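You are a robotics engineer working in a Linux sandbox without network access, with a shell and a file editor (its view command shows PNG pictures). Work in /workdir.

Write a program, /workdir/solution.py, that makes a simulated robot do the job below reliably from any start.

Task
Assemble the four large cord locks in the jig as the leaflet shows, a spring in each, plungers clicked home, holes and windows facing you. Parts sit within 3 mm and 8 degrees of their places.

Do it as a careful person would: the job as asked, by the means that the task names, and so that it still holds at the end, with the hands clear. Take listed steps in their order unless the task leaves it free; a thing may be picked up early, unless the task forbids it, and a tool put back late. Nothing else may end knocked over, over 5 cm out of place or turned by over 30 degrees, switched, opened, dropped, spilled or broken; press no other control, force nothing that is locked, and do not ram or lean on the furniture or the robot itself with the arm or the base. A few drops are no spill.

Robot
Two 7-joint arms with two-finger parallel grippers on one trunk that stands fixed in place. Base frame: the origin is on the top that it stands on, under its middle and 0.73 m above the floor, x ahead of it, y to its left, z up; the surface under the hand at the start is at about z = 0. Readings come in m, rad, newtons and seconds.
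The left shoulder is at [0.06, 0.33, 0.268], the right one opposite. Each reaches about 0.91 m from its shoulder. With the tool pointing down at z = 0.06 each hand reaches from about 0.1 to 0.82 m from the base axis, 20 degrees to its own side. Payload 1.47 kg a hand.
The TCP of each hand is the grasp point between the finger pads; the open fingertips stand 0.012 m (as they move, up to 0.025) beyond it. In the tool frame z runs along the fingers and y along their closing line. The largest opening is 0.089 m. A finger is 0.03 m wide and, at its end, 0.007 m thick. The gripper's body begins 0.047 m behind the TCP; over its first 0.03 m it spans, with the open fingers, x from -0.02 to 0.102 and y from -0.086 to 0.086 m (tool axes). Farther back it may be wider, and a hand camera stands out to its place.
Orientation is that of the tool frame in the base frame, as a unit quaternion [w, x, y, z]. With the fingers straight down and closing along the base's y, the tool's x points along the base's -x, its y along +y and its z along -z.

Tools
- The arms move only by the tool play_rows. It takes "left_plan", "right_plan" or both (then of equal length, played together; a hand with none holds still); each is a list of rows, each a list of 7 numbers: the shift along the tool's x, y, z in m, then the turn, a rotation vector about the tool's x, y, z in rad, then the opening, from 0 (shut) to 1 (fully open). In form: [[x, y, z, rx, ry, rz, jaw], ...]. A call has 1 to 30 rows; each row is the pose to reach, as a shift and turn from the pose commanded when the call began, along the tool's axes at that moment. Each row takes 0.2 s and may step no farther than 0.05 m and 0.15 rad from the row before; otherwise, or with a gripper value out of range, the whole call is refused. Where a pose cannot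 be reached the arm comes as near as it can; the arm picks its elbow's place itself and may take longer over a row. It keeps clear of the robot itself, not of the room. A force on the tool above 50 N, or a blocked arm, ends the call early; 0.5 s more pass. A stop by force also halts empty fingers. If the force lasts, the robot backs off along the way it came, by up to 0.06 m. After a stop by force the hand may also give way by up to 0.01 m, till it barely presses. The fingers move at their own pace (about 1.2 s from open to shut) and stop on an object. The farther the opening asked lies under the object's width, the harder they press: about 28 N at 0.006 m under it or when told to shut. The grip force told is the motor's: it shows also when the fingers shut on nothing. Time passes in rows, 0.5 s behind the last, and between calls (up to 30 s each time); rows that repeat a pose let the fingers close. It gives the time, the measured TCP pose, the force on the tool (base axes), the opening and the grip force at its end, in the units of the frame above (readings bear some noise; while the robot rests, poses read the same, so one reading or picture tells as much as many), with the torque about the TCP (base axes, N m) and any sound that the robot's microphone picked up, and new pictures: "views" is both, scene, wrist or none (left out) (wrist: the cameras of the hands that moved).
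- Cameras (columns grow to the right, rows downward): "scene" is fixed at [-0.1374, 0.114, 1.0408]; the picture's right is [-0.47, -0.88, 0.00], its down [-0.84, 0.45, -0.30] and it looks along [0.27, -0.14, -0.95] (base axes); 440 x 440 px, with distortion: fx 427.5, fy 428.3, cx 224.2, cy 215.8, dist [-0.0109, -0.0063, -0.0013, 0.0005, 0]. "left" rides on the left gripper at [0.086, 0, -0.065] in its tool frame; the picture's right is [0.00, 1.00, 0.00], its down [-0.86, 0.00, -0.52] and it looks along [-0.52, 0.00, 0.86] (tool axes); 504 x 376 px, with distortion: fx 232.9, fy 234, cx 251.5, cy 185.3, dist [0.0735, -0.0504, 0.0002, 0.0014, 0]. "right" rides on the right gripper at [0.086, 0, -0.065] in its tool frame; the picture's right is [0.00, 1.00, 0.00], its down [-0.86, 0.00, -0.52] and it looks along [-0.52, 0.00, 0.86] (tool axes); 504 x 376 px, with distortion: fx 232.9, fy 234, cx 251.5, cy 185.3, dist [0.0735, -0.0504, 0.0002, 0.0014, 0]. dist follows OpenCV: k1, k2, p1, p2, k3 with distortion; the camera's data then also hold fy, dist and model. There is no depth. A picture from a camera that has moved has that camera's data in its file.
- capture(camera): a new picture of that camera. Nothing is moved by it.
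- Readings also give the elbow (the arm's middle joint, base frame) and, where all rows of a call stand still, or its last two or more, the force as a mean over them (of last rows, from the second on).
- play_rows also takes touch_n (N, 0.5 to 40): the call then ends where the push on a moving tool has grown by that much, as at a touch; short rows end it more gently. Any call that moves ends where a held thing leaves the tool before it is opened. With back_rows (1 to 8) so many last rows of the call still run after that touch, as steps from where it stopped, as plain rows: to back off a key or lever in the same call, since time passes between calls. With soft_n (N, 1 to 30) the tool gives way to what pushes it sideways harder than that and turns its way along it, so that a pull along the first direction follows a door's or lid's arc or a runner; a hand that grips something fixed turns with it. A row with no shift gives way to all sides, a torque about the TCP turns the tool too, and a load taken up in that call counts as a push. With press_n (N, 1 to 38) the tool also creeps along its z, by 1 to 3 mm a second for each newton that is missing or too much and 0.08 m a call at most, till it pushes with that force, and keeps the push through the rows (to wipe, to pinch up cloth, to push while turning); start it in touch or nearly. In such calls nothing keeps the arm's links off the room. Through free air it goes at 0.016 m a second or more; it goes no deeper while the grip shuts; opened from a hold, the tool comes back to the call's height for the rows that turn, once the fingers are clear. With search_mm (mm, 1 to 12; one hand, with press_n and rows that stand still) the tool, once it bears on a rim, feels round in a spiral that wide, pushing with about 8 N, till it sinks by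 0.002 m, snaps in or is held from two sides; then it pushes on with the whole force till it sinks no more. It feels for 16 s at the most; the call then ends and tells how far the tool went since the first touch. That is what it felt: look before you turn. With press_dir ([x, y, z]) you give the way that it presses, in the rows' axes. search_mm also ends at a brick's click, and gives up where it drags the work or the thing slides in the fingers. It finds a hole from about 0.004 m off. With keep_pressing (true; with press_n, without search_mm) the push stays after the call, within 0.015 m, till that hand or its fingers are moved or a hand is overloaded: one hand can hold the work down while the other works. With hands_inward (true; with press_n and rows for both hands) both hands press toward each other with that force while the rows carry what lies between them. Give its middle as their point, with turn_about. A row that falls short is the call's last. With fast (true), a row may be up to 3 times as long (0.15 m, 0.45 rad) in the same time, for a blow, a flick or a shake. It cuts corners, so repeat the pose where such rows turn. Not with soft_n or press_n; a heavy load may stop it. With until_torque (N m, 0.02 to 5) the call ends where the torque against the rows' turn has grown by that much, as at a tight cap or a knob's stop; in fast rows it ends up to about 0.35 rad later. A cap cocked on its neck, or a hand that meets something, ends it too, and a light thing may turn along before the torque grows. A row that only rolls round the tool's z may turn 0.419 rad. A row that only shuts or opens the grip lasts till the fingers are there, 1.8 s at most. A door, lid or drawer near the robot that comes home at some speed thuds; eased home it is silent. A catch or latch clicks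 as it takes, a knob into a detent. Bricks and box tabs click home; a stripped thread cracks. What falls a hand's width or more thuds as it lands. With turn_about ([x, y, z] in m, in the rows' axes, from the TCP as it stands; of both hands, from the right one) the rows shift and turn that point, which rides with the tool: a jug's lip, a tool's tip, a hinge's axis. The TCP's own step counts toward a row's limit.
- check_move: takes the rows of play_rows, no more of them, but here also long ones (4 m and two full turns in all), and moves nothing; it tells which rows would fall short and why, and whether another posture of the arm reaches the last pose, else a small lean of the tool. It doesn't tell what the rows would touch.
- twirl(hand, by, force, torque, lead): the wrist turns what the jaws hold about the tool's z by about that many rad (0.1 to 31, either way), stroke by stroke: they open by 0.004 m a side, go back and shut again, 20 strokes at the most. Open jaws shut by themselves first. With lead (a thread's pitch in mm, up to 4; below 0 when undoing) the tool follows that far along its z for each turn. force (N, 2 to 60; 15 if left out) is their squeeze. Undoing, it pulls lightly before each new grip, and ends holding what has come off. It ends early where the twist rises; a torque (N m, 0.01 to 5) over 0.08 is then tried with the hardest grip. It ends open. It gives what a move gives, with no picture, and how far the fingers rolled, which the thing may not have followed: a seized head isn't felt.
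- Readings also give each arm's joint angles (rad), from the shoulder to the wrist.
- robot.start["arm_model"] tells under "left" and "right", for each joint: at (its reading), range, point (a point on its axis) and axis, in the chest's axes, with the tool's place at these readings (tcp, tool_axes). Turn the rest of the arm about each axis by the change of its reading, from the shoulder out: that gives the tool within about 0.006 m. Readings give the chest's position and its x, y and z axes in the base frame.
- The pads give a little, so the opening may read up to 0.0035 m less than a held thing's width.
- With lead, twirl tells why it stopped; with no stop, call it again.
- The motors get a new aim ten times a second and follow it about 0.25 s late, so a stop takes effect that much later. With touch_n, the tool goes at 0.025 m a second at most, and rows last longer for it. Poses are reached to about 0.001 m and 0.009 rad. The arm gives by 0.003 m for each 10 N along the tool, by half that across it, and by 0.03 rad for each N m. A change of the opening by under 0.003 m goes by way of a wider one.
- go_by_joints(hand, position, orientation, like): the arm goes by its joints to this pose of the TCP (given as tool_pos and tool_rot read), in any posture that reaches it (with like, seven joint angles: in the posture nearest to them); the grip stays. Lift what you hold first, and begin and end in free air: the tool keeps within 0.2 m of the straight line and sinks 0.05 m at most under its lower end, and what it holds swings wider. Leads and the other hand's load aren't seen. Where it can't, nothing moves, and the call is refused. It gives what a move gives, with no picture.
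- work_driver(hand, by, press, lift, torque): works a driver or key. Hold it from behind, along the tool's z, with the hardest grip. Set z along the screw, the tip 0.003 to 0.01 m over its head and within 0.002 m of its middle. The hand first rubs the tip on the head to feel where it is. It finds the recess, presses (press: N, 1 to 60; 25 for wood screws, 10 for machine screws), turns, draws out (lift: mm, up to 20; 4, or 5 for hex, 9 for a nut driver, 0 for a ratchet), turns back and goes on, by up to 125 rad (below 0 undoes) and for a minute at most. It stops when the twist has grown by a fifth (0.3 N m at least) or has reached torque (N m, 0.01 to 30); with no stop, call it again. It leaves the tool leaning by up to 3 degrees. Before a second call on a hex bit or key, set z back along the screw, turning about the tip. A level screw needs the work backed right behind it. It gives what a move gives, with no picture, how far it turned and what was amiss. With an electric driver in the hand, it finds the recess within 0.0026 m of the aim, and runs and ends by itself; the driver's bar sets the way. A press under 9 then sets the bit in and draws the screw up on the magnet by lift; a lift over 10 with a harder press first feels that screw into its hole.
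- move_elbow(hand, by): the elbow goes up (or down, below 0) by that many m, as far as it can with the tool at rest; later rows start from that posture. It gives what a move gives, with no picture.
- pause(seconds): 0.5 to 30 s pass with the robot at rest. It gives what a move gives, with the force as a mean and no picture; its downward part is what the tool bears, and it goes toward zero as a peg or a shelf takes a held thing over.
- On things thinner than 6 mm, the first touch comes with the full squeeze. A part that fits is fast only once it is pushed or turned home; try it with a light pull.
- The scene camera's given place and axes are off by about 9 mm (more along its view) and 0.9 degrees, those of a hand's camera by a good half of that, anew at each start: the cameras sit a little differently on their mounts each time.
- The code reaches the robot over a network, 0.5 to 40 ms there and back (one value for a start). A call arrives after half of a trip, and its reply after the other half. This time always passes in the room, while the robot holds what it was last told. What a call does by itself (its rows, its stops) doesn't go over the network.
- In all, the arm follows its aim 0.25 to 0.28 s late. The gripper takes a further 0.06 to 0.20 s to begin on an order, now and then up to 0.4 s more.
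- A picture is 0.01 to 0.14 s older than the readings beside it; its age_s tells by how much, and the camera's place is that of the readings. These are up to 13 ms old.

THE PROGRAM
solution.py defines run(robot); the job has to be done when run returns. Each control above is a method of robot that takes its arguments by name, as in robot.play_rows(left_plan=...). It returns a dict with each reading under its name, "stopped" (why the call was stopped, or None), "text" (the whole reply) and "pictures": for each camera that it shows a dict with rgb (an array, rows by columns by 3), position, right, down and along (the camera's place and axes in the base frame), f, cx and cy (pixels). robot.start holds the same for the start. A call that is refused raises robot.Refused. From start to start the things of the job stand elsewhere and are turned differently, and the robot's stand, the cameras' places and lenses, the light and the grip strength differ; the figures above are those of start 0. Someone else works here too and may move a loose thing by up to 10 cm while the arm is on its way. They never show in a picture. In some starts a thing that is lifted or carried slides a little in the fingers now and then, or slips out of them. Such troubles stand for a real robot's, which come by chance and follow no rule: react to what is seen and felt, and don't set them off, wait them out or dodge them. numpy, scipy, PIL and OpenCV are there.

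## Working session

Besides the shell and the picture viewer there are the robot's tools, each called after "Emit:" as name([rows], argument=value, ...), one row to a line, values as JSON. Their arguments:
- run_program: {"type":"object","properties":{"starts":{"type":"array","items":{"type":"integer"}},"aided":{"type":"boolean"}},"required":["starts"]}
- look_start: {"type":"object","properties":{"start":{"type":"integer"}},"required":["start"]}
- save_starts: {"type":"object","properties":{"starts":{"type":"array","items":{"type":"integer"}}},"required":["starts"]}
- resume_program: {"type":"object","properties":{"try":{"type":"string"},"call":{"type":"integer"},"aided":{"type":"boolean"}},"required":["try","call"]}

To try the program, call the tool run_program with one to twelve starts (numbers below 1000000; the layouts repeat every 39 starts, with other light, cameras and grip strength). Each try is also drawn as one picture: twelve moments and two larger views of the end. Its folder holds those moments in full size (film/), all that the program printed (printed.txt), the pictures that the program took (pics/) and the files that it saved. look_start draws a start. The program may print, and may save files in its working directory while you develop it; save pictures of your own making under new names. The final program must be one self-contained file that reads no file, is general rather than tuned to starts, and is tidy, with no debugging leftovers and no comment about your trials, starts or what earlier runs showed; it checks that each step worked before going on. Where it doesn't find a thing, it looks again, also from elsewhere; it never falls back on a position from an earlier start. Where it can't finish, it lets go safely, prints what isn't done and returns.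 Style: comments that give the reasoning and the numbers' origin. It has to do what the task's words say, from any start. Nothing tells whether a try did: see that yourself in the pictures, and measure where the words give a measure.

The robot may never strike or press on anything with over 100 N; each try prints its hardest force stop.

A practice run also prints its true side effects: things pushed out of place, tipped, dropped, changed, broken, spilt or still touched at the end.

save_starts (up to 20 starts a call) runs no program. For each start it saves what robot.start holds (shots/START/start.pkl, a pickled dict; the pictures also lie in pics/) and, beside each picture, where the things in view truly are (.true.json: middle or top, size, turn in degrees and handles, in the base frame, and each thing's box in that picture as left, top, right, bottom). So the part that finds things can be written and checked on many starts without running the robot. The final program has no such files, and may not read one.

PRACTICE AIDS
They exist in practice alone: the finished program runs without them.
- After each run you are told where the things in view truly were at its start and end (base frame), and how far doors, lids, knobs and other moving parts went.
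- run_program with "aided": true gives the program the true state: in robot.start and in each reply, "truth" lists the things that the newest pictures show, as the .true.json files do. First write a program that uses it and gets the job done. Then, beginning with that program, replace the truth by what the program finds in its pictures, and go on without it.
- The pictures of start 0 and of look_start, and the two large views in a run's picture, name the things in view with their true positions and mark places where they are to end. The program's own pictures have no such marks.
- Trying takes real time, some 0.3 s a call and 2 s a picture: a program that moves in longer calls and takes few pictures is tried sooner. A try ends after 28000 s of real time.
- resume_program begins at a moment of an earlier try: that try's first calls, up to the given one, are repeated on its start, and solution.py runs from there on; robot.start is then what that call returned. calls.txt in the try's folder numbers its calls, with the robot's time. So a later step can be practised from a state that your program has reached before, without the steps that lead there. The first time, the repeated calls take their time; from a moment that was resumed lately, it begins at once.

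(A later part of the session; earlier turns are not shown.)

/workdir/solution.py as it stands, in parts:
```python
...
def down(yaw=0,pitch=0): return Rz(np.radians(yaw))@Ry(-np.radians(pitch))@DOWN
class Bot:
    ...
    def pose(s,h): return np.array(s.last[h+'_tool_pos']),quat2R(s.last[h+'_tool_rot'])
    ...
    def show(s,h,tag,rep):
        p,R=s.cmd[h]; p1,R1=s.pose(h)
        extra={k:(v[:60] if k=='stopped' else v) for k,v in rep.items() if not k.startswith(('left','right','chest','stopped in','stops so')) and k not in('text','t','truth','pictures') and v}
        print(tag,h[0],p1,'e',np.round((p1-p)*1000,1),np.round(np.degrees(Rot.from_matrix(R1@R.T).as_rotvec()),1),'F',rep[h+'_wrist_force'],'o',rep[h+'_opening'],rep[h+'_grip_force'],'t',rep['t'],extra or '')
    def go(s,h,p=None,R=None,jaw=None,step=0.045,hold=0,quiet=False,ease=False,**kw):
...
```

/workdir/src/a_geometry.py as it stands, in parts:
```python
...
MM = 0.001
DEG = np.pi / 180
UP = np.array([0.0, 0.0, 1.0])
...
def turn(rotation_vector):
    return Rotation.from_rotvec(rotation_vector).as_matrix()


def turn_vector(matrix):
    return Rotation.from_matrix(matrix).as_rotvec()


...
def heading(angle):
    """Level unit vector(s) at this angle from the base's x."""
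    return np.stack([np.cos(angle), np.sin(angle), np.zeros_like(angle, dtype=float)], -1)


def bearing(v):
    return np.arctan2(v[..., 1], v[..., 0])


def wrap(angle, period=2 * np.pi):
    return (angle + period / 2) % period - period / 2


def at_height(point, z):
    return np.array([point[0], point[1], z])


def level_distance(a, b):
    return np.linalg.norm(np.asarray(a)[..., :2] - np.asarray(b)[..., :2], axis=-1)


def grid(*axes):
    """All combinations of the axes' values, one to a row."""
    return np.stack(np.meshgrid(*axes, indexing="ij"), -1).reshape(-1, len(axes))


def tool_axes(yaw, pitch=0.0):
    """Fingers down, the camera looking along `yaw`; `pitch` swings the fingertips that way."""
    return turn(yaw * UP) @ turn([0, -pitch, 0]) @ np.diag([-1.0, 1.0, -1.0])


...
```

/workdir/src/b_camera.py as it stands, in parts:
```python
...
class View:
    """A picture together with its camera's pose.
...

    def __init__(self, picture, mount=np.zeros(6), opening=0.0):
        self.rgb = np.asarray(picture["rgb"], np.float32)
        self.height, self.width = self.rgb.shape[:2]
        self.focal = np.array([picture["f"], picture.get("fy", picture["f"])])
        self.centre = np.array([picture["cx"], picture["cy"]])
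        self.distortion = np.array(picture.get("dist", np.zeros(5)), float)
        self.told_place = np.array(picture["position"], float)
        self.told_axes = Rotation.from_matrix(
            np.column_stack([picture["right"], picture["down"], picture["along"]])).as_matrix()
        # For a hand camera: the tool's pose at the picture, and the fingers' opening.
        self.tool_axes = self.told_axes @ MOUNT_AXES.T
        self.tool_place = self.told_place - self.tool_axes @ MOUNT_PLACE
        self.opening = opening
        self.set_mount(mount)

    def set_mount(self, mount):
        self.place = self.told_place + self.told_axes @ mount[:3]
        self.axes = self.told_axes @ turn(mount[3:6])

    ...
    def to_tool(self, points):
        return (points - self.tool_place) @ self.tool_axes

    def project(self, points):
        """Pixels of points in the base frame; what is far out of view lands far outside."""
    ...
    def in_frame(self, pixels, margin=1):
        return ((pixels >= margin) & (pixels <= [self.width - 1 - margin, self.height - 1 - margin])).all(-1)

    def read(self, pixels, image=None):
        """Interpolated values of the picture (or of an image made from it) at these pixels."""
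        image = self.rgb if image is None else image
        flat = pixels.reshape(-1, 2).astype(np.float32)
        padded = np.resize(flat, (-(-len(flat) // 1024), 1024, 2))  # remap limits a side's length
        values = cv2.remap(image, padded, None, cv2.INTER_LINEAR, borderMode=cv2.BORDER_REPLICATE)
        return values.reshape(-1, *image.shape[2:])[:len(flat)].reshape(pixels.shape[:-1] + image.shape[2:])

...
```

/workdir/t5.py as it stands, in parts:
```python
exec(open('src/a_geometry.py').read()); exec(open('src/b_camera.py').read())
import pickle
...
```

```bash
cd /workdir
python - <<'E'
import re
s=open('src/a_geometry.py').read()
i=s.index('def tool_axes')
s=s[:i]+'''# A pose of the hand is [x, y, z, yaw, pitch]: the fingers point down and the camera looks along
# `yaw`; `pitch` swings the fingertips that way, so that the hand leans towards its camera.

def tool_axes(pose):
    yaw, pitch = pose[..., 3], pose[..., 4, None]
    ahead, cos, sin = heading(yaw), np.cos(pitch), np.sin(pitch)
    return np.stack([-cos * ahead - sin * UP, heading(yaw + np.pi / 2), sin * ahead - cos * UP], -1)


def pose_of(place, axes):
    yaw = bearing(axes[:, 1]) - np.pi / 2
    return np.r_[place, yaw, np.arctan2(axes[:, 2] @ heading(yaw), -axes[2, 2])]


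def shifted(pose, shift):
    return pose + np.concatenate([shift, np.zeros(shift.shape[:-1] + (2,))], -1)


def poses_holding(point, local, yaw, pitch):
    """The poses with these yaws and pitches that have the tool-frame point `local` at `point`."""
    yaw, pitch = np.broadcast_arrays(yaw, pitch)
    poses = np.stack([0 * yaw, 0 * yaw, 0 * yaw, yaw, pitch], -1)
    return shifted(poses, point - (tool_axes(poses) @ local[..., None])[..., 0])


def crosses_boxes(origin, points, boxes):
    """Does the line from `origin` to each point pass through one of the (low, high) boxes?"""
    way = (points - origin)[..., None, :] + 1e-12
    first, second = (boxes[:, 0] - origin[..., None, :]) / way, (boxes[:, 1] - origin[..., None, :]) / way
    enters, leaves = np.minimum(first, second).max(-1), np.maximum(first, second).min(-1)
    return ((enters < leaves) & (enters < 1) & (leaves > 0)).any(-1)
'''
s=s.replace('''    return np.array([point[0], point[1], z])''','''    return np.asarray(point) * [1, 1, 0] + z * UP''')
open('src/a_geometry.py','w').write(s)
E
git init -q . 2>/dev/null; mv src/b_camera.py src/c_camera.py
cat > src/b_shapes.py <<'E'


# ---------------------------------------------------------------- sizes

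@dataclass(frozen=True)
class Kind:
    name: str
    radius: float
    height: float
    grip_height: float  # of the spot that is gripped, above the foot
    grip_depth: float   # how far that spot lies inside the fingertips
    squeeze_to: float   # the opening asked: 4 mm under the width presses with about 15 N


# Sizes were measured in pictures of the parts. Springs and plungers are held by their top ends,
# because the fingers cannot follow them into the shell.
SHELL = Kind("shell", 14 * MM, 22 * MM, 11 * MM, 5 * MM, 23 * MM)
SPRING = Kind("spring", 3.5 * MM, 14 * MM, 11 * MM, 3.5 * MM, 5 * MM)
PLUNGER = Kind("plunger", 7 * MM, 19 * MM, 15.5 * MM, 4 * MM, 10 * MM)

# The jig's frame: x from its labelled front to its back, y to the left, z up from the bench.
JIG_SIZE = np.array([56, 216, 24]) * MM
NEST_PITCH = 50 * MM
NEST_RADIUS = 15 * MM
LOCK_COLOURS = ("black", "beige", "black", "beige")  # left to right, as leaflet and labels say
FOOT_IN_JIG = {SHELL: 15 * MM, SPRING: 17 * MM, PLUNGER: 27 * MM}  # heights in a finished lock
SHELL_TOP = FOOT_IN_JIG[SHELL] + SHELL.height

# The yellow spring block lies behind the jig and parallel to it.
BLOCK_SIZE = np.array([30, 136, 12]) * MM
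BLOCK_BEHIND_JIG = 95 * MM

# The robot: each arm stands under its shoulder, the camera pole at the origin.
ARM_BASES = {"left": np.array([0.06, 0.33, 0.0]), "right": np.array([0.06, -0.33, 0.0])}
ARM_FOOT_RADIUS = 0.063
POLE_FOOT_RADIUS = 0.05
MAX_OPENING = 0.0888


def fingertip(opening):
    """How far the fingertips stand beyond the TCP: they swing on 55 mm links, 12 to 25 mm out."""
    return 0.012 + 0.055 * (np.sqrt(1 - (opening / 0.11 - 0.1625) ** 2) - 0.7643)


def hand_boxes(opening):
    """The hand as (low, high) boxes in the tool frame, from the robot's description and pictures."""
    face, tip, linkage = opening / 2, fingertip(opening), 0.055 + 0.35 * opening
    finger = np.array([[[-0.016, face, tip - 0.014], [0.016, face + 0.0075, tip]],
                       [[-0.016, face, tip - 0.040], [0.016, face + 0.014, tip - 0.013]],
                       [[-0.017, face, -0.050], [0.017, face + 0.025, tip - 0.038]]])
    other_finger = np.sort(finger * [1, -1, 1], axis=1)
    body = np.array([[[-0.012, -linkage, -0.090], [0.012, linkage, -0.047]],
                     [[-0.035, -0.055, -0.155], [0.035, 0.055, -0.055]],
                     [[-0.045, -0.045, -0.300], [0.045, 0.045, -0.155]],   # wrist
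                     [[-0.056, -0.020, -0.125], [0.075, 0.020, -0.078]],   # plug and camera bracket
                     [[0.075, -0.016, -0.097], [0.110, 0.016, -0.061]]])   # camera
    return np.concatenate([finger, other_finger, body])


def hand_corners(poses, opening):
    boxes = hand_boxes(opening)
    corners = np.concatenate([grid(*box.T) for box in boxes])
    return poses[..., None, :3] + corners @ np.swapaxes(tool_axes(poses), -1, -2)


def raised(poses, opening, height):
    """These poses drawn back along the tool until nothing of the hand is lower than `height`."""
    lacking = np.maximum(height - hand_corners(poses, opening)[..., 2].min(-1), 0)
    along = tool_axes(poses)[..., 2]
    return shifted(poses, along * (lacking / along[..., 2])[..., None])
E
cat > src/e_bench.py <<'E'


# ---------------------------------------------------------------- the map of the bench

@dataclass(eq=False)
class Part:
    kind: Kind
    colour: str | None
    centre: np.ndarray
    axis: np.ndarray = field(default_factory=UP.copy)  # from its foot to its top
    yaw: float | None = None                            # of the cord hole or window, modulo 180 degrees

    def __str__(self):
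        return f"{self.colour or 'steel'} {self.kind.name}"

    @property
    def upright(self):
        return self.axis[2] > np.cos(15 * DEG)

    def spot(self, height):
        """The point of its axis that lies this far above its foot."""
        return self.centre + (height - self.kind.height / 2) * self.axis

    def balls(self):
        radius, height = self.kind.radius, self.kind.height
        heights = [height / 2] if self.kind is SHELL else np.linspace(radius / 2, height - radius / 2, 4)
        return np.array([[*self.spot(h), radius] for h in heights])


@dataclass(eq=False)
class Nest:
    number: int
    colour: str
    centre: np.ndarray
    parts: dict = field(default_factory=dict)  # what has been put in, by kind


class Bench:
    """Where the jig, the parts and the obstacles are. Obstacles are kept as balls (x, y, z, r)."""

    # The leaflet stands 0.16 m or more behind the jig, leaning back by 1 in 2. Cartons and spools
    # begin 0.26 m behind the jig, and all of it is lower than 0.29 m.
    LEAFLET_FOOT, LEAFLET_HALF_WIDTH, LEAFLET_SLOPE = 0.16, 0.215, 0.5
    STOCK_FRONT, STOCK_HEIGHT = 0.26, 0.29

    def __init__(self, centre, yaw):
        self.parts = []
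        self.bumps = np.zeros((0, 4))  # things that the fingers met and no picture explained
        self.leaflet_foot = self.LEAFLET_FOOT
        self.nests = [Nest(i + 1, colour, centre) for i, colour in enumerate(LOCK_COLOURS)]
        self.place_jig(centre, yaw)

    def place_jig(self, centre, yaw):
        self.centre, self.yaw, self.axes = centre, yaw, turn(yaw * UP)
        for i, nest in enumerate(self.nests):
            nest.centre = self.from_jig([0, (1.5 - i) * NEST_PITCH, 0])

    def from_jig(self, points):
        return self.centre + np.asarray(points) @ self.axes.T

    def to_jig(self, points):
        return (points - self.centre) @ self.axes

    def add(self, part):
        self.parts.append(part)
        ahead, left, _ = self.to_jig(part.centre)
        if abs(left) < self.LEAFLET_HALF_WIDTH:  # a part that is in sight is not under the leaflet
            self.leaflet_foot = max(self.leaflet_foot, min(ahead + 0.025, 0.2))

    def forget(self, part):
        self.parts = [other for other in self.parts if other is not part]

    def fixed_balls(self):
        def slab(size, ahead=0.0, left=0.0):
            x, y = (np.linspace(-s / 2, s / 2, int(s / 0.004) + 2) for s in size[:2])
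            return grid(x + ahead, y + left, [size[2]], [0.0])

        tab = np.array([24, 22, 9]) * MM  # with the head of its bolt
        tab_middle = (JIG_SIZE[1] + tab[1]) / 2
        leaflet = grid([0.0], np.linspace(-1, 1, 22) * (self.LEAFLET_HALF_WIDTH - 0.01),
                       np.arange(0.04, 0.275, 0.02), [0.01])
        leaflet[:, 0] = self.leaflet_foot + 0.011 + self.LEAFLET_SLOPE * leaflet[:, 2]
        balls = np.concatenate([slab(JIG_SIZE), slab(tab, left=tab_middle), slab(tab, left=-tab_middle),
                                slab(BLOCK_SIZE, ahead=BLOCK_BEHIND_JIG), leaflet])
        balls[:, :3] = self.from_jig(balls[:, :3])
        heights = np.arange(0.0, 0.3, 0.02)
        columns = [grid(base[:1], base[1:2], heights, [0.052]) for base in ARM_BASES.values()]
        flanges = [np.c_[base + 0.056 * heading(np.arange(40) * 9 * DEG) + 0.004 * UP, np.full(40, 0.008)]
                   for base in ARM_BASES.values()]
        pole = [grid([0.0], [0.0], heights, [0.025]), [[0, 0, 0, POLE_FOOT_RADIUS]],
                grid([0.03, 0.045, 0.06], [-0.014, 0, 0.014], [0.1], [0.016])]  # with its plate
        return np.concatenate([balls, *columns, *flanges, *pole])

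    def clearance(self, poses, opening, ignoring=()):
        """The hand's distance from the nearest obstacle at each pose, counted up to 20 mm."""
        parts = self.parts + [part for nest in self.nests for part in nest.parts.values()]
        balls = np.concatenate([self.fixed_balls(), self.bumps]
                               + [part.balls() for part in parts if part not in ignoring])
        corners, axes, limit = hand_corners(poses, opening), tool_axes(poses), 0.02
        local = self.to_jig(corners)
        to_stock = np.maximum(self.STOCK_FRONT - local[..., 0], local[..., 2] - self.STOCK_HEIGHT)
        gap = np.minimum(np.minimum(to_stock, local[..., 2]).min(1), limit)
        for (low, high), box in zip(hand_boxes(opening), np.split(corners, corners.shape[1] // 8, axis=1)):
            reach = limit + balls[:, 3:]
            near = balls[((balls[:, :3] > box.min((0, 1)) - reach) & (balls[:, :3] < box.max((0, 1)) + reach)).all(1)]
            if len(near):
                inside = (near[:, :3] - poses[:, None, :3]) @ axes
                outside = np.linalg.norm(inside - np.clip(inside, low, high), axis=-1)
                gap = np.minimum(gap, (outside - near[:, 3]).min(1))
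        return gap

    def hides(self, camera, points):
        """Is the jig or the robot in the line of sight?"""
        jig = np.array([[[-0.5, -0.5, 0], [0.5, 0.5, 1]]]) * JIG_SIZE
        robot = [[base - [0.05, 0.05, 0], base + [0.05, 0.05, 0.3]] for base in ARM_BASES.values()]
        robot += [[[-0.04, -0.04, 0], [0.04, 0.04, 0.1]], [[-0.1, -0.03, 0.09], [0.075, 0.03, 0.11]]]
        return (crosses_boxes(self.to_jig(camera), self.to_jig(points), jig)
                | crosses_boxes(camera, points, np.array(robot)))

    def is_open_bench(self, points, margin=0.0):
        """Could a loose part be here, this far from the jig, the block, the leaflet and the robot?"""
        ahead, left, _ = np.moveaxis(np.abs(self.to_jig(points)), -1, 0)
        behind = self.to_jig(points)[..., 0]
        taken = (ahead < JIG_SIZE[0] / 2 + margin) & (left < JIG_SIZE[1] / 2 + margin)
        taken |= (ahead < 0.011 + margin) & (left < JIG_SIZE[1] / 2 + 0.02 + margin)
        taken |= (np.abs(behind - BLOCK_BEHIND_JIG) < BLOCK_SIZE[0] / 2 + margin) & (left < BLOCK_SIZE[1] / 2 + margin)
        taken |= behind > np.where(left < self.LEAFLET_HALF_WIDTH, 0.19, self.STOCK_FRONT) - margin
        taken |= level_distance(points, np.zeros(3)) < POLE_FOOT_RADIUS + margin
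        for base in ARM_BASES.values():
            taken |= level_distance(points, base) < ARM_FOOT_RADIUS + margin
        return ~taken
E
cat > src/f_arm.py <<'E'


# ---------------------------------------------------------------- moving an arm

class Setback(Exception):
    """A step did not work out; it may be tried again."""


CLEAR_HEIGHT = 0.056  # 10 mm above a finished lock, the tallest thing in the work area
ROW_SHIFT, ROW_TURN = 0.045, 0.14  # just under the limits for one row
CARRY_SHIFT = 0.025                # slower with a part, so that one that slips out does not roll far


class Arm:
    """One arm. Rows are relative to the pose last commanded, so that pose is kept here."""

    def __init__(self, robot, side):
        self.robot, self.side, self.base = robot, side, ARM_BASES[side]
        model = robot.start["arm_model"][side]
        self.roll_sense = -np.sign(np.dot(model["axis"][6], model["tool_axes"][2]))
        self.mount = None          # the camera's mounting error, once it has been measured
        self.bias = np.zeros(3)    # from the told TCP to the one that the camera's place implies
        self.held = None
        self.note(robot.start)
        self.jaw = min(self.opening, MAX_OPENING)
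        self.take_measured_pose()

    def note(self, reply):
        self.reply = reply
        told = np.array(reply[f"{self.side}_tool_pos"])
        if self.side in reply["pictures"]:
            self.bias = View(reply["pictures"][self.side]).tool_place - told
        self.place = told + self.bias
        self.axes = Rotation.from_quat(np.roll(reply[f"{self.side}_tool_rot"], -1)).as_matrix()
        self.opening = reply[f"{self.side}_opening"]

    def take_measured_pose(self):
        """After a stop the robot commands the pose that it has come to."""
        self.pose = pose_of(self.place, self.axes)
        middle = bearing(self.place - self.base) + np.pi + self.roll_sense * self.reply[f"{self.side}_joint angles"][6]
        self.pose[3] = middle + wrap(self.pose[3] - middle)
        self.aim_axes, self.trim = self.axes, np.zeros(3)

    def unwrapped(self, poses):
        """The wrist cannot turn the camera past the side of the arm's own base: count yaw from there."""
        azimuth = bearing(poses[..., :3] - self.base)
        poses = poses.copy()
        poses[..., 3] = azimuth + (poses[..., 3] - azimuth) % (2 * np.pi)
        return poses

    def may_reach(self, poses):
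        """A quick guess at reach; check_move has the last word."""
        wrist = poses[:, :3] - 0.25 * tool_axes(poses)[..., 2] - self.base
        stretch = np.linalg.norm(wrist - 0.268 * UP, axis=1)
        facing = np.abs(wrap(poses[:, 3] - bearing(poses[:, :3] - self.base)))
        return (level_distance(wrist, np.zeros(3)) > 0.15) & (stretch < 0.71) & (facing > 22 * DEG)

    def effort(self, poses):
        """Roughly the number of rows that it takes to get to these poses."""
        change = self.unwrapped(poses) - self.pose
        return np.maximum(np.linalg.norm(change[:, :3], axis=1) / ROW_SHIFT,
                          np.linalg.norm(change[:, 3:], axis=1) / ROW_TURN)

    # Paths are arrays of poses, one to a row.

    def leg(self, start, end, swing=False):
        """A straight leg, or one that swings round the base. It ends gently: a hard stop overshoots by 3 mm."""
        ends = np.array([start, end])
        length = np.linalg.norm(end[:3] - start[:3])
        if swing:
            radius, azimuth = level_distance(ends, self.base), bearing(ends[:, :3] - self.base)
            ends[:, 0], ends[:, 1] = radius, azimuth
            length = np.linalg.norm((ends[1, :3] - ends[0, :3]) * [1, radius.max(), 1])
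        rows = max(length / (CARRY_SHIFT if self.held else ROW_SHIFT), np.linalg.norm(end[3:] - start[3:]) / ROW_TURN)
        if rows < 1e-4:
            return np.zeros((0, 5))
        steps = np.r_[0.4, np.ones(int(np.ceil(max(rows - 1.4, 0)))), 0.55, 0.28, 0.12, 0.05]
        path = ends[0] + (np.cumsum(steps) / steps.sum())[:, None] * (ends[1] - ends[0])
        if swing:
            path[:, :2] = (self.base + path[:, :1] * heading(path[:, 1]))[:, :2]
        return path

    def route(self, goal, bench, opening):
        """A path to `goal` that is clear of obstacles, or None: up, across (by way of a detour), down."""
        goal = self.unwrapped(goal)
        height = CLEAR_HEIGHT + (self.held.hang if self.held else 0)
        start, end = raised(np.array([self.pose, goal]), opening, height)
        if self.effort(goal[None])[0] < 1:
            start, end = self.pose, goal
        margin = min(8 * MM, bench.clearance(np.array([start, end]), opening).min() - 1 * MM)

        azimuths = bearing(np.array([start, end])[:, :3] - self.base)
        options = grid([0.2, 0.28, 0.36, 0.44], np.linspace(azimuths.min() - 0.4, azimuths.max() + 0.4, 7),
                       [max(start[2], end[2]), 0.33], np.linspace(start[3], end[3], 3), [0.0])
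        vias = np.c_[(self.base + options[:, :1] * heading(options[:, 1]))[:, :2], options[:, 2:]]
        vias = vias[np.abs(vias[:, 3] - options[:, 1] - np.pi) < np.pi - 20 * DEG]
        detour = np.linalg.norm(vias[:, :3] - start[:3], axis=1) + np.linalg.norm(vias[:, :3] - end[:3], axis=1)
        for stops in itertools.chain([[start, end]], ([start, via, end] for via in vias[np.argsort(detour)])):
            across = np.concatenate([self.leg(a, b, swing=True) for a, b in zip(stops, stops[1:])] + [[end]])
            between = np.concatenate([across, (across[1:] + across[:-1]) / 2])
            if bench.clearance(between, opening).min() >= margin:
                return np.concatenate([self.leg(self.pose, start), across, self.leg(end, goal)])
        return None

    def plan(self, path):
        shifts = (path[:, :3] - self.pose[:3]) @ self.aim_axes
        turns = turn_vector(self.aim_axes.T @ tool_axes(path))
        return {f"{self.side}_plan": np.c_[shifts, turns, np.full(len(path), self.jaw / MAX_OPENING)].tolist()}

    def can_follow(self, path):
        sparse = path[np.unique(np.linspace(0, len(path) - 1, 30).round().astype(int))]
        return "every row is in reach" in self.robot.check_move(**self.plan(sparse))

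    def follow(self, path, **options):
        """Play the path; False if it was stopped or fell short. 22 rows turn by less than 180 degrees."""
        for piece in np.array_split(path, -(-len(path) // 22)):
            self.note(self.robot.play_rows(**self.plan(piece), **options))
            self.pose, self.aim_axes = piece[-1].copy(), tool_axes(piece[-1])
            astray = (np.linalg.norm(self.place - self.pose[:3]) > 8 * MM
                      or np.linalg.norm(turn_vector(self.axes.T @ self.aim_axes)) > 3 * DEG)
            if self.reply["stopped"] or astray:
                self.take_measured_pose()
                return False
        return True

    def straight(self, goal, **options):
        """A short straight move; `goal` is a pose, its yaw taken near the present one."""
        goal = shifted(goal, self.trim)
        goal[3] = self.pose[3] + wrap(goal[3] - self.pose[3])
        return self.follow(np.concatenate([self.leg(self.pose, goal), [goal]]), **options)

    def settle(self, goal, tolerance):
        """Each move ends about 0.5 mm off at random, so nudge until the reading is near enough, level-wise."""
        for _ in range(6):
            error = goal[:3] - self.place
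            if level_distance(error, np.zeros(3)) < tolerance and abs(error[2]) < 1.5 * MM:
                return
            self.trim = self.pose[:3] - goal[:3] + 0.7 * error
            self.straight(goal)

    def set_jaw(self, opening):
        self.jaw = min(opening, MAX_OPENING)
        self.follow(self.pose[None])

    def look(self):
        """A picture with the arm at rest."""
        self.follow(self.pose[None], views="wrist")
        return View(self.reply["pictures"][self.side], self.mount, self.opening)
E
python - <<'E'
s=open('/workdir/src/c_camera.py').read()
s=s.replace("mount=np.zeros(6), opening","mount=None, opening").replace("self.set_mount(mount)\n","self.set_mount(np.zeros(6) if mount is None else mount)\n")
open('/workdir/src/c_camera.py','w').write(s)
E
```

```text
(no output)
```

```bash
cd /workdir && mkdir -p dev && cat >> src/c_camera.py <<'E'


def would_see(poses, opening, point):
    """From which of these poses is the point well inside the hand camera's picture, past the fingers?"""
    local = ((point - poses[:, :3])[:, None] @ tool_axes(poses))[:, 0]
    ray = (local - MOUNT_PLACE) @ MOUNT_AXES
    framed = (np.abs(ray[:, :2]) < ray[:, 2:] * [0.9, 0.65]).all(1)  # the edges are at 1.08 and 0.8
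    return framed & ~crosses_boxes(MOUNT_PLACE, local, hand_boxes(opening)[:FINGER_BOXES])


def camera_places(poses):
    return poses[:, :3] + tool_axes(poses) @ MOUNT_PLACE
E
sed -i 's/^MAX_OPENING = 0.0888/MAX_OPENING = 0.0888\nFINGER_BOXES = 6  # the first so many of hand_boxes()/' src/b_shapes.py
cat > src/g_job.py <<'E'


# ---------------------------------------------------------------- the job

@dataclass
class Held:
    """A part in the fingers, in the tool frame."""
    part: Part
    centre: np.ndarray
    axis: np.ndarray
    yaw: float | None  # of its hole, from the hand's yaw

    @property
    def hang(self):
        kind = self.part.kind
        return kind.grip_height - kind.grip_depth

    @property
    def upright_pitch(self):
        return np.arctan2(-self.axis[0], -self.axis[2])


LOOK_HEIGHT = 0.031    # the fingertips pass over the jig and over any loose part
GRASP_ROOM = 7 * MM    # opening beyond a part's width: several times the error of aim
LOOK_ROOM = 24 * MM    # opening beyond its width that leaves a part's outline in sight
GENTLE_TOUCH = 3.5     # N; the force reading's noise is about 0.7 N


class Job:
    def __init__(self, robot):
        self.robot = robot
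        self.arms = [Arm(robot, side) for side in ARM_BASES]
        self.main = self.bench = None
        self.cells = self.unseen = None
        self.outlooks, self.search_rounds = {}, 0

    # ---- getting about

    def travel(self, arm, goals, opening=None, below=None):
        """Go to the first of the goals that is in reach (with its pose `below`); tell which, or None."""
        for other in self.arms:
            if other is not arm:
                self.park(other)
        return self.move(arm, goals, opening, below)

    def move(self, arm, goals, opening=None, below=None):
        opening = arm.jaw if opening is None else opening
        refused = np.zeros((0, 5))
        for i, goal in enumerate(arm.unwrapped(goals)):
            if (np.abs(refused - goal) < [0.025, 0.025, 0.025, 25 * DEG, 5 * DEG]).all(1).any():
                continue
            path = arm.route(goal, self.bench, max(opening, arm.opening))
            if path is not None:
                beyond = [] if below is None else [np.r_[below[i, :3], goal[3:]]]
                if arm.can_follow(np.array([*path, *beyond, goal])):
                    arm.jaw, arm.trim = opening, np.zeros(3)
                    if not arm.follow(np.array([*path, goal])):
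                        raise Setback(f"the {arm.side} arm was stopped on its way")
                    return i
            refused = np.vstack([refused, goal])
            if len(refused) >= 10:
                break
        return None

    def park(self, arm):
        """High up and well to its own side, where it is out of the other arm's way."""
        outward = np.sign(arm.base[1])
        if outward * arm.place[1] > 0.5 and arm.place[2] > 0.24:
            return
        options = grid(outward * np.array([60, 45, 75]) * DEG, np.arange(12) * 30 * DEG)
        places = arm.base + 0.32 * heading(options[:, 0]) + 0.33 * UP
        goals = np.c_[places, options[:, 1], np.zeros(len(options))]
        goals = goals[arm.may_reach(goals)]
        self.move(arm, goals[np.argsort(arm.effort(goals))])

    def usable(self, arm, poses, opening, room, ignoring=()):
        usable = arm.may_reach(poses)
        if usable.any():
            usable[usable] = self.bench.clearance(poses[usable], opening, ignoring) >= room
        return usable

    # ---- the jig

    def locate_jig(self):
        found = find_jig(View(self.robot.start["pictures"]["scene"]))
        self.bench = Bench(*found)
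        self.arms.sort(key=lambda arm: level_distance(arm.base, self.bench.centre))
        self.main = arm = self.arms[0]
        views = []
        for yaw, opening in ((90, MAX_OPENING), (0, 0.045), (180, 0.02), (270, MAX_OPENING)):
            yaws = self.bench.yaw + (yaw + np.array([0, 20, -20, 40, -40])) * DEG
            goals = poses_holding(self.bench.centre, np.array([0.02, 0, 0.11]), yaws, 0.0)
            if self.travel(arm, goals[self.usable(arm, goals, opening, 10 * MM)], opening) is not None:
                views.append(arm.look())
        arm.mount = calibrate(views)
        self.bench.place_jig(*fit_jig(views, self.bench))
        self.lay_out_search()
        for view in views:
            self.update_map(view)

    # ---- finding parts

    def lay_out_search(self):
        """Cells of bench to look at, and for each arm the poses that would show them."""
        bench, half = self.bench, JIG_SIZE[:2] / 2 + 5 * MM
        local = np.concatenate([grid(np.arange(-0.32, 0.26, 0.02), np.arange(-0.46, 0.47, 0.02), [0.005]),
                                grid([-half[0], half[0]], np.linspace(-half[1], half[1], 12), [0.005])])
        local = local[bench.is_open_bench(bench.from_jig(local))]
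        self.cells = bench.from_jig(local)
        # Parts lie within an arm's length of the jig; the strip beyond is for strays.
        self.unseen = np.where((np.abs(local[:, :2]) < [0.24, 0.37]).all(1), 1.0, 0.1)
        # Each new round looks from lower down, and from other places.
        height, phase = (0.14, 0.11, 0.09)[min(self.search_rounds, 2)], 0.37 * self.search_rounds % 1
        self.search_rounds += 1
        for arm in self.arms:
            options = np.concatenate([grid([radius], np.arange(-2.2 + phase * 0.07 / radius, 2.2, 0.07 / radius),
                                           (np.arange(8) + phase) * 45 * DEG)
                                      for radius in np.arange(0.17, 0.7, 0.075)])
            places = arm.base + options[:, :1] * heading(options[:, 1]) + height * UP
            poses = np.c_[places, options[:, 1] + options[:, 2], np.zeros(len(options))]
            poses = poses[(np.abs(bench.to_jig(places)[:, :2]) < [0.3, 0.42]).all(1)]
            poses = poses[self.usable(arm, poses, MAX_OPENING, 15 * MM)]
            self.outlooks[arm] = poses, np.array([self.cells_shown(pose) for pose in poses]).reshape(-1, len(self.cells))

    def cells_shown(self, pose):
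        """With the fingers down and open, the camera shows the bench well in this rectangle."""
        camera = camera_places(pose[None])[0]
        ahead, left = ((self.cells - camera) @ turn(pose[3] * UP))[:, :2].T / camera[2]
        shown = (ahead > -0.05) & (ahead < 0.75) & (np.abs(left) < 0.8)
        shown[shown] = ~self.bench.hides(camera, self.cells[shown])
        return shown

    def look_somewhere_new(self):
        for arm in self.arms:
            poses, shown = self.outlooks[arm]
            gain = shown @ self.unseen
            # The other arm is only called out for what the main one cannot show.
            order = np.argsort(-gain / (1 + arm.effort(poses) / 60))
            order = order[gain[order] > 0.9]
            chosen = self.travel(arm, poses[order], MAX_OPENING) if len(order) else None
            if chosen is not None:
                self.unseen[shown[order[chosen]]] = 0
                self.update_map(self.look(arm))
                return True
        return False

    def look(self, arm):
        view = arm.look()
        if arm.mount is None:
            arm.mount = calibrate([view])
            view.set_mount(arm.mount)
        return view

    def update_map(self, view):
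        for part in spot_parts(view, self.bench):
            if all(level_distance(part.centre, known.centre) > 15 * MM for known in self.bench.parts):
                self.bench.add(part)

    def lost(self, part):
        """It is not where it was thought to be: the bench round there is the first place to look."""
        self.bench.forget(part)
        distance = level_distance(self.cells, part.centre)
        self.unseen = np.maximum(self.unseen, np.where(distance < 0.13, 10.0, np.where(distance < 0.25, 1.0, 0.1)))

    def find(self, kind, colour):
        last_round = self.search_rounds + 2
        while True:
            matches = [part for part in self.bench.parts if (part.kind, part.colour) == (kind, colour)]
            if matches:
                return min(matches, key=lambda part: level_distance(part.centre, self.bench.centre))
            if not self.look_somewhere_new():
                if self.search_rounds >= last_round:
                    raise Setback(f"no {colour or 'steel'} {kind.name} is to be seen")
                self.lay_out_search()

    def inspect(self, part, prefer):
        """Look at a part from close by, if possible along the yaw `prefer`, modulo 180 degrees."""
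        # Elevation, distance and pitch; the low ones show a hole best, the others fit in tight places.
        stances = np.array([[30, 85, 38], [36, 115, 25], [62, 115, 0], [50, 135, 0], [32, 140, 25], [38, 175, 0]])
        options = grid(np.arange(len(stances)), (prefer or 0) + np.arange(24) * 15 * DEG)
        (elevation, distance, pitch), yaw = (stances[options[:, 0].astype(int)] * [DEG, MM, DEG]).T, options[:, 1]
        cameras = part.centre + distance[:, None] * (np.sin(elevation)[:, None] * UP - np.cos(elevation)[:, None] * heading(yaw))
        opening = 2 * part.kind.radius + 2 * LOOK_ROOM
        poses = raised(poses_holding(cameras, MOUNT_PLACE, yaw, pitch), opening, LOOK_HEIGHT)
        cost = 400 * distance + (0 if prefer is None else np.abs(wrap(yaw - prefer, np.pi)) / DEG)
        for arm in self.arms:
            good = self.usable(arm, poses, opening, 6 * MM) & self.in_sight(poses, opening, part)
            goals = poses[good][np.argsort((cost + arm.effort(poses))[good])]
            if len(goals) and self.travel(arm, goals, opening) is not None:
                return self.measure(arm, part)
        self.bench.forget(part)
        raise Setback(f"no hand can get a look at the {part}")

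    def in_sight(self, poses, opening, part):
        foot = at_height(part.centre, 3 * MM)
        return would_see(poses, opening, part.centre) & ~self.bench.hides(camera_places(poses), foot)

    def measure(self, arm, part):
        view = self.look(arm)
        found = measure_part(part, view, self.bench)
        if not found:
            self.lost(part)
        self.update_map(view)
        if not found:
            raise Setback(f"the {part} is not where it was")
        return view

    # ---- picking up and setting down

    def grasps(self, arm, part, for_jig):
        """Poses in which the arm could grip the part, the best first."""
        kind, width = part.kind, 2 * part.kind.radius
        options = grid((part.yaw or 0) + np.arange(36) * 10 * DEG,
                       np.array([0] if for_jig else [0, 15, 25, 33, -20, -35]) * DEG,
                       np.array([0, 3, -3, 6, -6, 9, -9, 12, -12]) * MM)
        yaw, pitch, offset = options.T
        askew = np.zeros(len(yaw)) if part.yaw is None else np.abs(wrap(yaw - part.yaw, np.pi))
        local = np.c_[offset, 0 * offset, np.full(len(yaw), fingertip(width) - kind.grip_depth)]
        poses = poses_holding(part.spot(kind.grip_height), local, yaw, pitch)
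        # For the jig, a window has to show between the fingers; pads on a shell's holes would twist it.
        good = arm.may_reach(poses) & (askew <= (21 if for_jig and kind is PLUNGER else 61 if kind is SHELL else 90) * DEG)
        if not good.any():
            return poses[good]
        room = np.zeros(len(poses))
        room[good] = self.bench.clearance(poses[good], width + GRASP_ROOM, [part])
        good &= room >= (2.5 if for_jig else 0.7) * MM
        cost = (arm.effort(poses) / 10 + np.abs(offset) / (2 * MM) + np.abs(pitch) / (8 * DEG) + askew / (10 * DEG)
                + 3 * np.maximum(4 - room / MM, 0) + 2 * ~self.in_sight(raised(poses, width, LOOK_HEIGHT), width, part))
        return poses[good][np.argsort(cost[good])]

    def pick(self, arm, part, grasps):
        """Grip the part and lift it. False if none of the grasps is in reach."""
        width = 2 * part.kind.radius
        opening = width + LOOK_ROOM
        if not len(grasps):
            return False
        hovers = raised(grasps, opening, LOOK_HEIGHT)
        tight = self.bench.clearance(hovers, opening) < 5 * MM
        hovers[tight] = raised(grasps[tight], opening, CLEAR_HEIGHT)
        chosen = self.travel(arm, hovers, opening, below=grasps)
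        if chosen is None:
            return False
        before = part.centre
        if self.in_sight(hovers[[chosen]], opening, part)[0]:
            self.measure(arm, part)
        if np.linalg.norm(part.centre - before) > 4 * MM:
            raise Setback(f"the {part} has moved")
        self.close_on(arm, part, shifted(grasps[chosen], part.centre - before))
        self.bench.forget(part)
        self.lift(arm)
        return True

    def close_on(self, arm, part, grasp):
        width = 2 * part.kind.radius
        arm.set_jaw(width + GRASP_ROOM)
        if self.bench.clearance(grasp[None], width + GRASP_ROOM, [part])[0] < 3 * MM:
            arm.settle(raised(grasp, width, LOOK_HEIGHT - 3 * MM), 0.5 * MM)
        if not arm.straight(grasp, touch_n=GENTLE_TOUCH) and arm.place[2] > grasp[2] + 2 * MM:
            self.lift(arm)
            raise Setback(f"the fingers met something beside the {part}")
        arm.set_jaw(part.kind.squeeze_to)
        centre = (part.centre - arm.place) @ arm.axes * [1, 0, 1]  # the fingers centre it between them
        arm.held = Held(part, centre, part.axis @ arm.axes, None if part.yaw is None else wrap(part.yaw - arm.pose[3], np.pi))

    def lift(self, arm):
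        arm.straight(raised(arm.pose, arm.opening, CLEAR_HEIGHT + (arm.held.hang if arm.held else 0)))

    def let_go(self, arm):
        """Open a little; the part is then where the hand had it."""
        held, arm.held = arm.held, None
        part = held.part
        part.centre, part.axis = arm.place + arm.axes @ held.centre, arm.axes @ held.axis
        part.yaw = None if held.yaw is None else arm.pose[3] + held.yaw
        arm.set_jaw(2 * part.kind.radius + GRASP_ROOM)
        return part

    def set_down(self, arm):
        """Stand the held part on a free spot where the main hand can take it from any side."""
        bench, held = self.bench, arm.held
        spots = bench.from_jig(grid(np.arange(-0.18, 0.08, 0.02), np.arange(-0.3, 0.31, 0.02), [0.0]))
        reach = level_distance(spots, self.main.base)
        free = bench.is_open_bench(spots, 0.04) & (reach > 0.22) & (reach < 0.58) & (level_distance(spots, np.zeros(3)) > 0.18)
        free &= level_distance(spots, self.arms[1].base) > 0.26
        for part in bench.parts:
            free &= level_distance(spots, part.centre) > 0.05
        spots = spots[free][np.argsort(level_distance(spots[free], arm.place))][:40]
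        options = grid(np.arange(len(spots)), arm.pose[3] + np.arange(12) * 30 * DEG)
        centres = spots[options[:, 0].astype(int)] + (bench.centre[2] + held.part.kind.height / 2) * UP * [0, 0, 1]
        poses = poses_holding(centres, held.centre, options[:, 1], held.upright_pitch)
        poses = poses[self.usable(arm, poses, arm.opening + GRASP_ROOM, 0.5 * MM)]
        poses = poses[np.argsort(arm.effort(poses) + level_distance(poses, arm.place) / 0.02)]
        chosen = self.travel(arm, raised(poses, arm.opening, CLEAR_HEIGHT + held.hang), below=poses)
        if chosen is None:
            raise Setback("there is no free spot in reach")
        self.look(arm)
        arm.straight(poses[chosen], touch_n=GENTLE_TOUCH)
        bench.add(self.let_go(arm))
        self.lift(arm)

    def fetch(self, kind, colour):
        """End with such a part upright in the main hand. An awkward one is first moved into the open."""
        part = self.find(kind, colour)
        for _ in range(4):
            first = self.inspect(part, part.yaw)
            self.inspect(part, bearing(part.centre - first.place) + np.pi / 2 if kind is SPRING else part.yaw)
            if self.pick(self.main, part, self.grasps(self.main, part, for_jig=True)):
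                return
            for arm in self.arms:
                if self.pick(arm, part, self.grasps(arm, part, for_jig=False)):
                    self.set_down(arm)
                    break
            else:
                break
        raise Setback(f"the {part} cannot be gripped where it is")

    # ---- work in the jig

    def bring_over(self, target, foot_height):
        """Hold the part just over `target`, its hole along the jig's front-to-back line. Returns that pose."""
        arm, held = self.main, self.main.held

        def poses():
            yaws = self.bench.yaw - (held.yaw or 0) + np.array([np.pi, 0])
            return poses_holding(at_height(target, foot_height + held.part.kind.height / 2), held.centre, yaws, 0.0)

        options = np.flatnonzero(self.usable(arm, poses(), arm.opening, 1 * MM))
        chosen = self.travel(arm, poses()[options])
        if chosen is None:
            raise Setback("the nest is out of reach")
        if not measure_held(held, self.look(arm)):
            raise Setback(f"the {held.part} is no longer in the fingers")
        pose = poses()[options[chosen]]
        arm.straight(pose)
        arm.settle(pose, 0.5 * MM)
        return pose

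    def look_at_nest(self, nest):
        arm = self.main
        arm.jaw = 2 * SHELL.radius + LOOK_ROOM
        arm.straight(raised(arm.pose, arm.jaw, CLEAR_HEIGHT))
        arm.set_jaw(arm.jaw)
        return self.look(arm)

    def seat_shell(self, nest):
        arm, top = self.main, nest.centre[2] + JIG_SIZE[2]
        self.fetch(SHELL, nest.colour)
        over = self.bring_over(nest.centre, top + 6 * MM)
        arm.straight(raised(shifted(over, -0.03 * UP), arm.opening, top + 0.7 * MM), touch_n=GENTLE_TOUCH)
        shell = self.let_go(arm)
        shell.centre = nest.centre + (FOOT_IN_JIG[SHELL] + SHELL.height / 2) * UP
        nest.parts[SHELL] = shell
        self.lift(arm)
        measure_part(shell, self.look_at_nest(nest), self.bench)

    def drop_spring(self, nest):
        arm, rim = self.main, nest.centre[2] + SHELL_TOP
        self.fetch(SPRING, None)
        over = self.bring_over(nest.parts[SHELL].centre, rim + 5 * MM)
        arm.straight(raised(shifted(over, -0.03 * UP), arm.opening, rim + 0.7 * MM), touch_n=GENTLE_TOUCH)
        nest.parts[SPRING] = self.let_go(arm)
        self.lift(arm)
        yaws = arm.pose[3] + np.array([0, 30, -30, 60, -60, 180]) * DEG
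        goals = raised(poses_holding(at_height(nest.centre, rim + 0.085), MOUNT_PLACE, yaws, 0.0), arm.opening, CLEAR_HEIGHT)
        self.travel(arm, goals[self.usable(arm, goals, arm.opening, 8 * MM)])
        self.look(arm)

    def click_plunger(self, nest):
        arm, rim = self.main, nest.centre[2] + SHELL_TOP
        self.fetch(PLUNGER, nest.colour)
        gap = 4 * MM
        over = self.bring_over(nest.parts[SHELL].centre, rim + gap)
        travel = gap + SHELL_TOP - FOOT_IN_JIG[PLUNGER]
        arm.straight(shifted(over, -(gap + 5 * MM) * UP), touch_n=GENTLE_TOUCH)
        arm.straight(shifted(over, -(travel + 4 * MM) * UP), touch_n=9)
        nest.parts[PLUNGER] = plunger = self.let_go(arm)
        self.lift(arm)
        measure_part(plunger, self.look_at_nest(nest), self.bench)

    def assemble(self):
        self.locate_jig()
        setbacks = 0
        for kind, step in ((SHELL, self.seat_shell), (SPRING, self.drop_spring), (PLUNGER, self.click_plunger)):
            for nest in self.bench.nests:
                while kind not in nest.parts:
                    try:
                        step(nest)
                    except Setback as setback:
                        print("setback:", setback)
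                        setbacks += 1
                        if setbacks > 8:
                            return
                        for arm in self.arms:
                            if arm.held:
                                self.lost(self.let_go(arm))
        self.park(self.main)


def run(robot):
    Job(robot).assemble()
E
cat > src/d_vision.py <<'E'
E
cat > dev/log.py <<'E'


# ================= development shim: logging =================
import pickle, sys, time, traceback
np.set_printoptions(suppress=True, precision=4, linewidth=200)
_view_init = View.__init__
def _vi(self, picture, *a, **k):
    _view_init(self, picture, *a, **k); self.picture = picture
View.__init__ = _vi
LOG = []; TRUTH = {}
def _stack():
    f = sys._getframe(2); names = []; loc = {}
    while f is not None and f.f_code.co_name != 'run':
        n = f.f_code.co_name
        if n not in ('follow', 'call', '<genexpr>', '<listcomp>', 'assemble'): names.append(n)
        for k in ('part', 'nest', 'arm'):
            if k in f.f_locals and k not in loc: loc[k] = f.f_locals[k]
        f = f.f_back
    return names[::-1], loc
def lock_truth(reply):
    return [t for t in reply.get('truth', []) if 'lock ' in t['name'] and 'leaflet' not in t['name']]
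class Spy:
    def __init__(s, robot):
        s.r = robot; s.start = robot.start; s.Refused = robot.Refused; s.n = 0; s.t0 = time.time(); s.job = None
        for c, p in s.start['pictures'].items(): p['truth'] = s.start.get('truth', [])
    def __getattr__(s, name):
        def call(**kw):
            t = time.time(); rep = getattr(s.r, name)(**kw); s.n += 1
            names, loc = _stack(); side = 'left' if 'left_plan' in kw else 'right'
            head = f"{s.n} [{t-s.t0:.0f}+{time.time()-t:.1f}] {'/'.join(names)}"
            if name == 'check_move':
                if 'every row is in reach' not in rep: print(head, side, 'REFUSED', [v[:150] for k, v in rep.items() if 'short' in k])
                return rep
            extra = {k: (v[:90] if isinstance(v, str) else v) for k, v in rep.items() if v and (k in ('stopped', 'heard') or 'short' in k)}
            if name == 'play_rows':
                R = Rotation.from_quat(np.roll(rep[side + '_tool_rot'], -1)).as_matrix(); p = pose_of(rep[side + '_tool_pos'], R)
                print(head, f"t{rep['t']:.0f}", side[0], len(kw[side + '_plan']), (p[:3] * 1000).round(1), (wrap(p[3:]) / DEG).round(1), 'o', rep[side + '_opening'], 'F', rep[side + '_wrist_force'], extra or '')
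            else: print(head, name, extra or '')
            for c, p in rep.get('pictures', {}).items():
                p['truth'] = rep.get('truth', [])
                arm = next((a for a in s.job.arms if a.side == c), None); b = s.job.bench
                part = loc.get('part') or (arm and arm.held and arm.held.part)
                LOG.append(dict(n=s.n, tag='/'.join(names), cam=c, pic=p, opening=rep.get(c + '_opening', 0), mount=arm and arm.mount, jig=b and (b.centre, b.yaw),
                                part=part and (part.kind.name, part.colour, part.centre.copy(), part.yaw, part.axis.copy()), nest=loc.get('nest') and loc['nest'].number,
                                held=arm and arm.held and (arm.held.centre.copy(), arm.held.yaw, arm.held.axis.copy())))
                if arm and rep.get('truth'):
                    v = View(p); near = [t for t in lock_truth(rep) if np.linalg.norm(np.subtract(t['centre'], v.tool_place)[:2]) < 0.02 or (part and level_distance(t['centre'], part.centre) < 0.02 and not arm.held)]
                    print('     #%d' % (len(LOG) - 1), '; '.join(f"{t['name'].split()[-1]} {t['centre']} y{t['yaw']:.0f} t{t['tilt']}" + (f" tool{(v.to_tool(np.array(t['centre']))*1000).round(1)}" if arm.held else '') for t in near), f'held{(arm.held.centre*1000).round(1)}' if arm.held else '')
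            return rep
        return call
_Job_init = Job.__init__
def _ji(self, robot, *a):
    robot.job = self; _Job_init(self, robot, *a)
Job.__init__ = _ji
_run = run
def run(robot):
    try: _run(Spy(robot))
    except Exception: traceback.print_exc(file=sys.stdout); raise
    finally: pickle.dump(LOG, open('log.pkl', 'wb'))
E
cat > dev/stub.py <<'E'


# ================= development shim: perception from the truth =================
KINDS = {'shell': SHELL, 'spring': SPRING, 'plunger': PLUNGER}
def _truth(view): return [t for t in view.picture['truth'] if 'lock ' in t['name'] and 'leaflet' not in t['name']]
def find_jig(view):
    for t in view.picture['truth']:
        if t['name'] == 'spring block':
            yaw = (t['yaw'] + 90) * DEG
            return at_height(t['centre'], 0) - 0.095 * heading(yaw), yaw
    raise Setback('no block')
def calibrate(views): return np.zeros(6)
def fit_jig(views, bench): return bench.centre, bench.yaw
def _colour(view, t):
    if 'spring' in t['name']: return None
    c = np.array(t['centre']); r = t['size'][0] / 2; px = view.project(c); R = r * 233 / np.linalg.norm(c - view.place)
    w = view.read(px + grid(np.linspace(-2.2, 2.2, 31), np.linspace(-2.2, 2.2, 31)) * R).mean(-1)
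    return 'black' if (w < 0.45 * np.percentile(w, 65)).mean() > (0.085 if r > 0.01 else 0.07) else 'beige'
def spot_parts(view, bench):
    out = []
    for t in _truth(view):
        c = np.array(t['centre'])
        if c[2] < 0.016 and view.in_frame(view.project(c), 25) and np.linalg.norm(c - view.place) < 0.31 and view.project(c)[1] < 205 and not bench.hides(view.place, c[None])[0]:
            out.append(Part(KINDS[t['name'].split()[-1]], _colour(view, t), c)); print('     spot', out[-1], c)
    return out
def measure_part(part, view, bench):
    T = [t for t in _truth(view) if part.kind.name in t['name'] and level_distance(t['centre'], part.centre) < 0.012]
    if not T: return False
    t = T[0]; part.centre = np.array(t['centre']); part.yaw = None if part.kind is SPRING else (t['yaw'] + 90) * DEG
    if t['tilt'] > 20: print('     LYING', t)
    return True
def measure_held(held, view):
    T = [t for t in _truth(view) if held.part.kind.name in t['name'] and np.linalg.norm(view.to_tool(np.array(t['centre'])) - held.centre) < 0.015]
    if not T: return view.opening > held.part.kind.squeeze_to + 0.001
    c = view.to_tool(np.array(T[0]['centre'])) * [1, 0, 1]
    if np.abs(c - held.centre).max() > 0.0015: held.centre = c
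    if held.yaw is not None:
        yaw = wrap((T[0]['yaw'] + 90) * DEG - pose_of(view.tool_place, view.tool_axes)[3], np.pi); print('     yaw in hand', round(held.yaw / DEG, 1), '->', round(yaw / DEG, 1)); held.yaw = yaw
    return True
E
cat > build.py <<'E'
import sys,glob
mode=sys.argv[1] if len(sys.argv)>1 else 'dev'
s=''.join(open(f).read() for f in sorted(glob.glob('src/*.py')))
if mode=='stub': s+=open('dev/stub.py').read()
for extra in sys.argv[2:]: s+=open(extra).read()
if mode!='final': s+=open('dev/log.py').read()
compile(s,'solution.py','exec'); open('solution.py','w').write(s); print(mode,len(s.splitlines()),'lines')
E
python build.py stub
```

```text
stub 1008 lines
```

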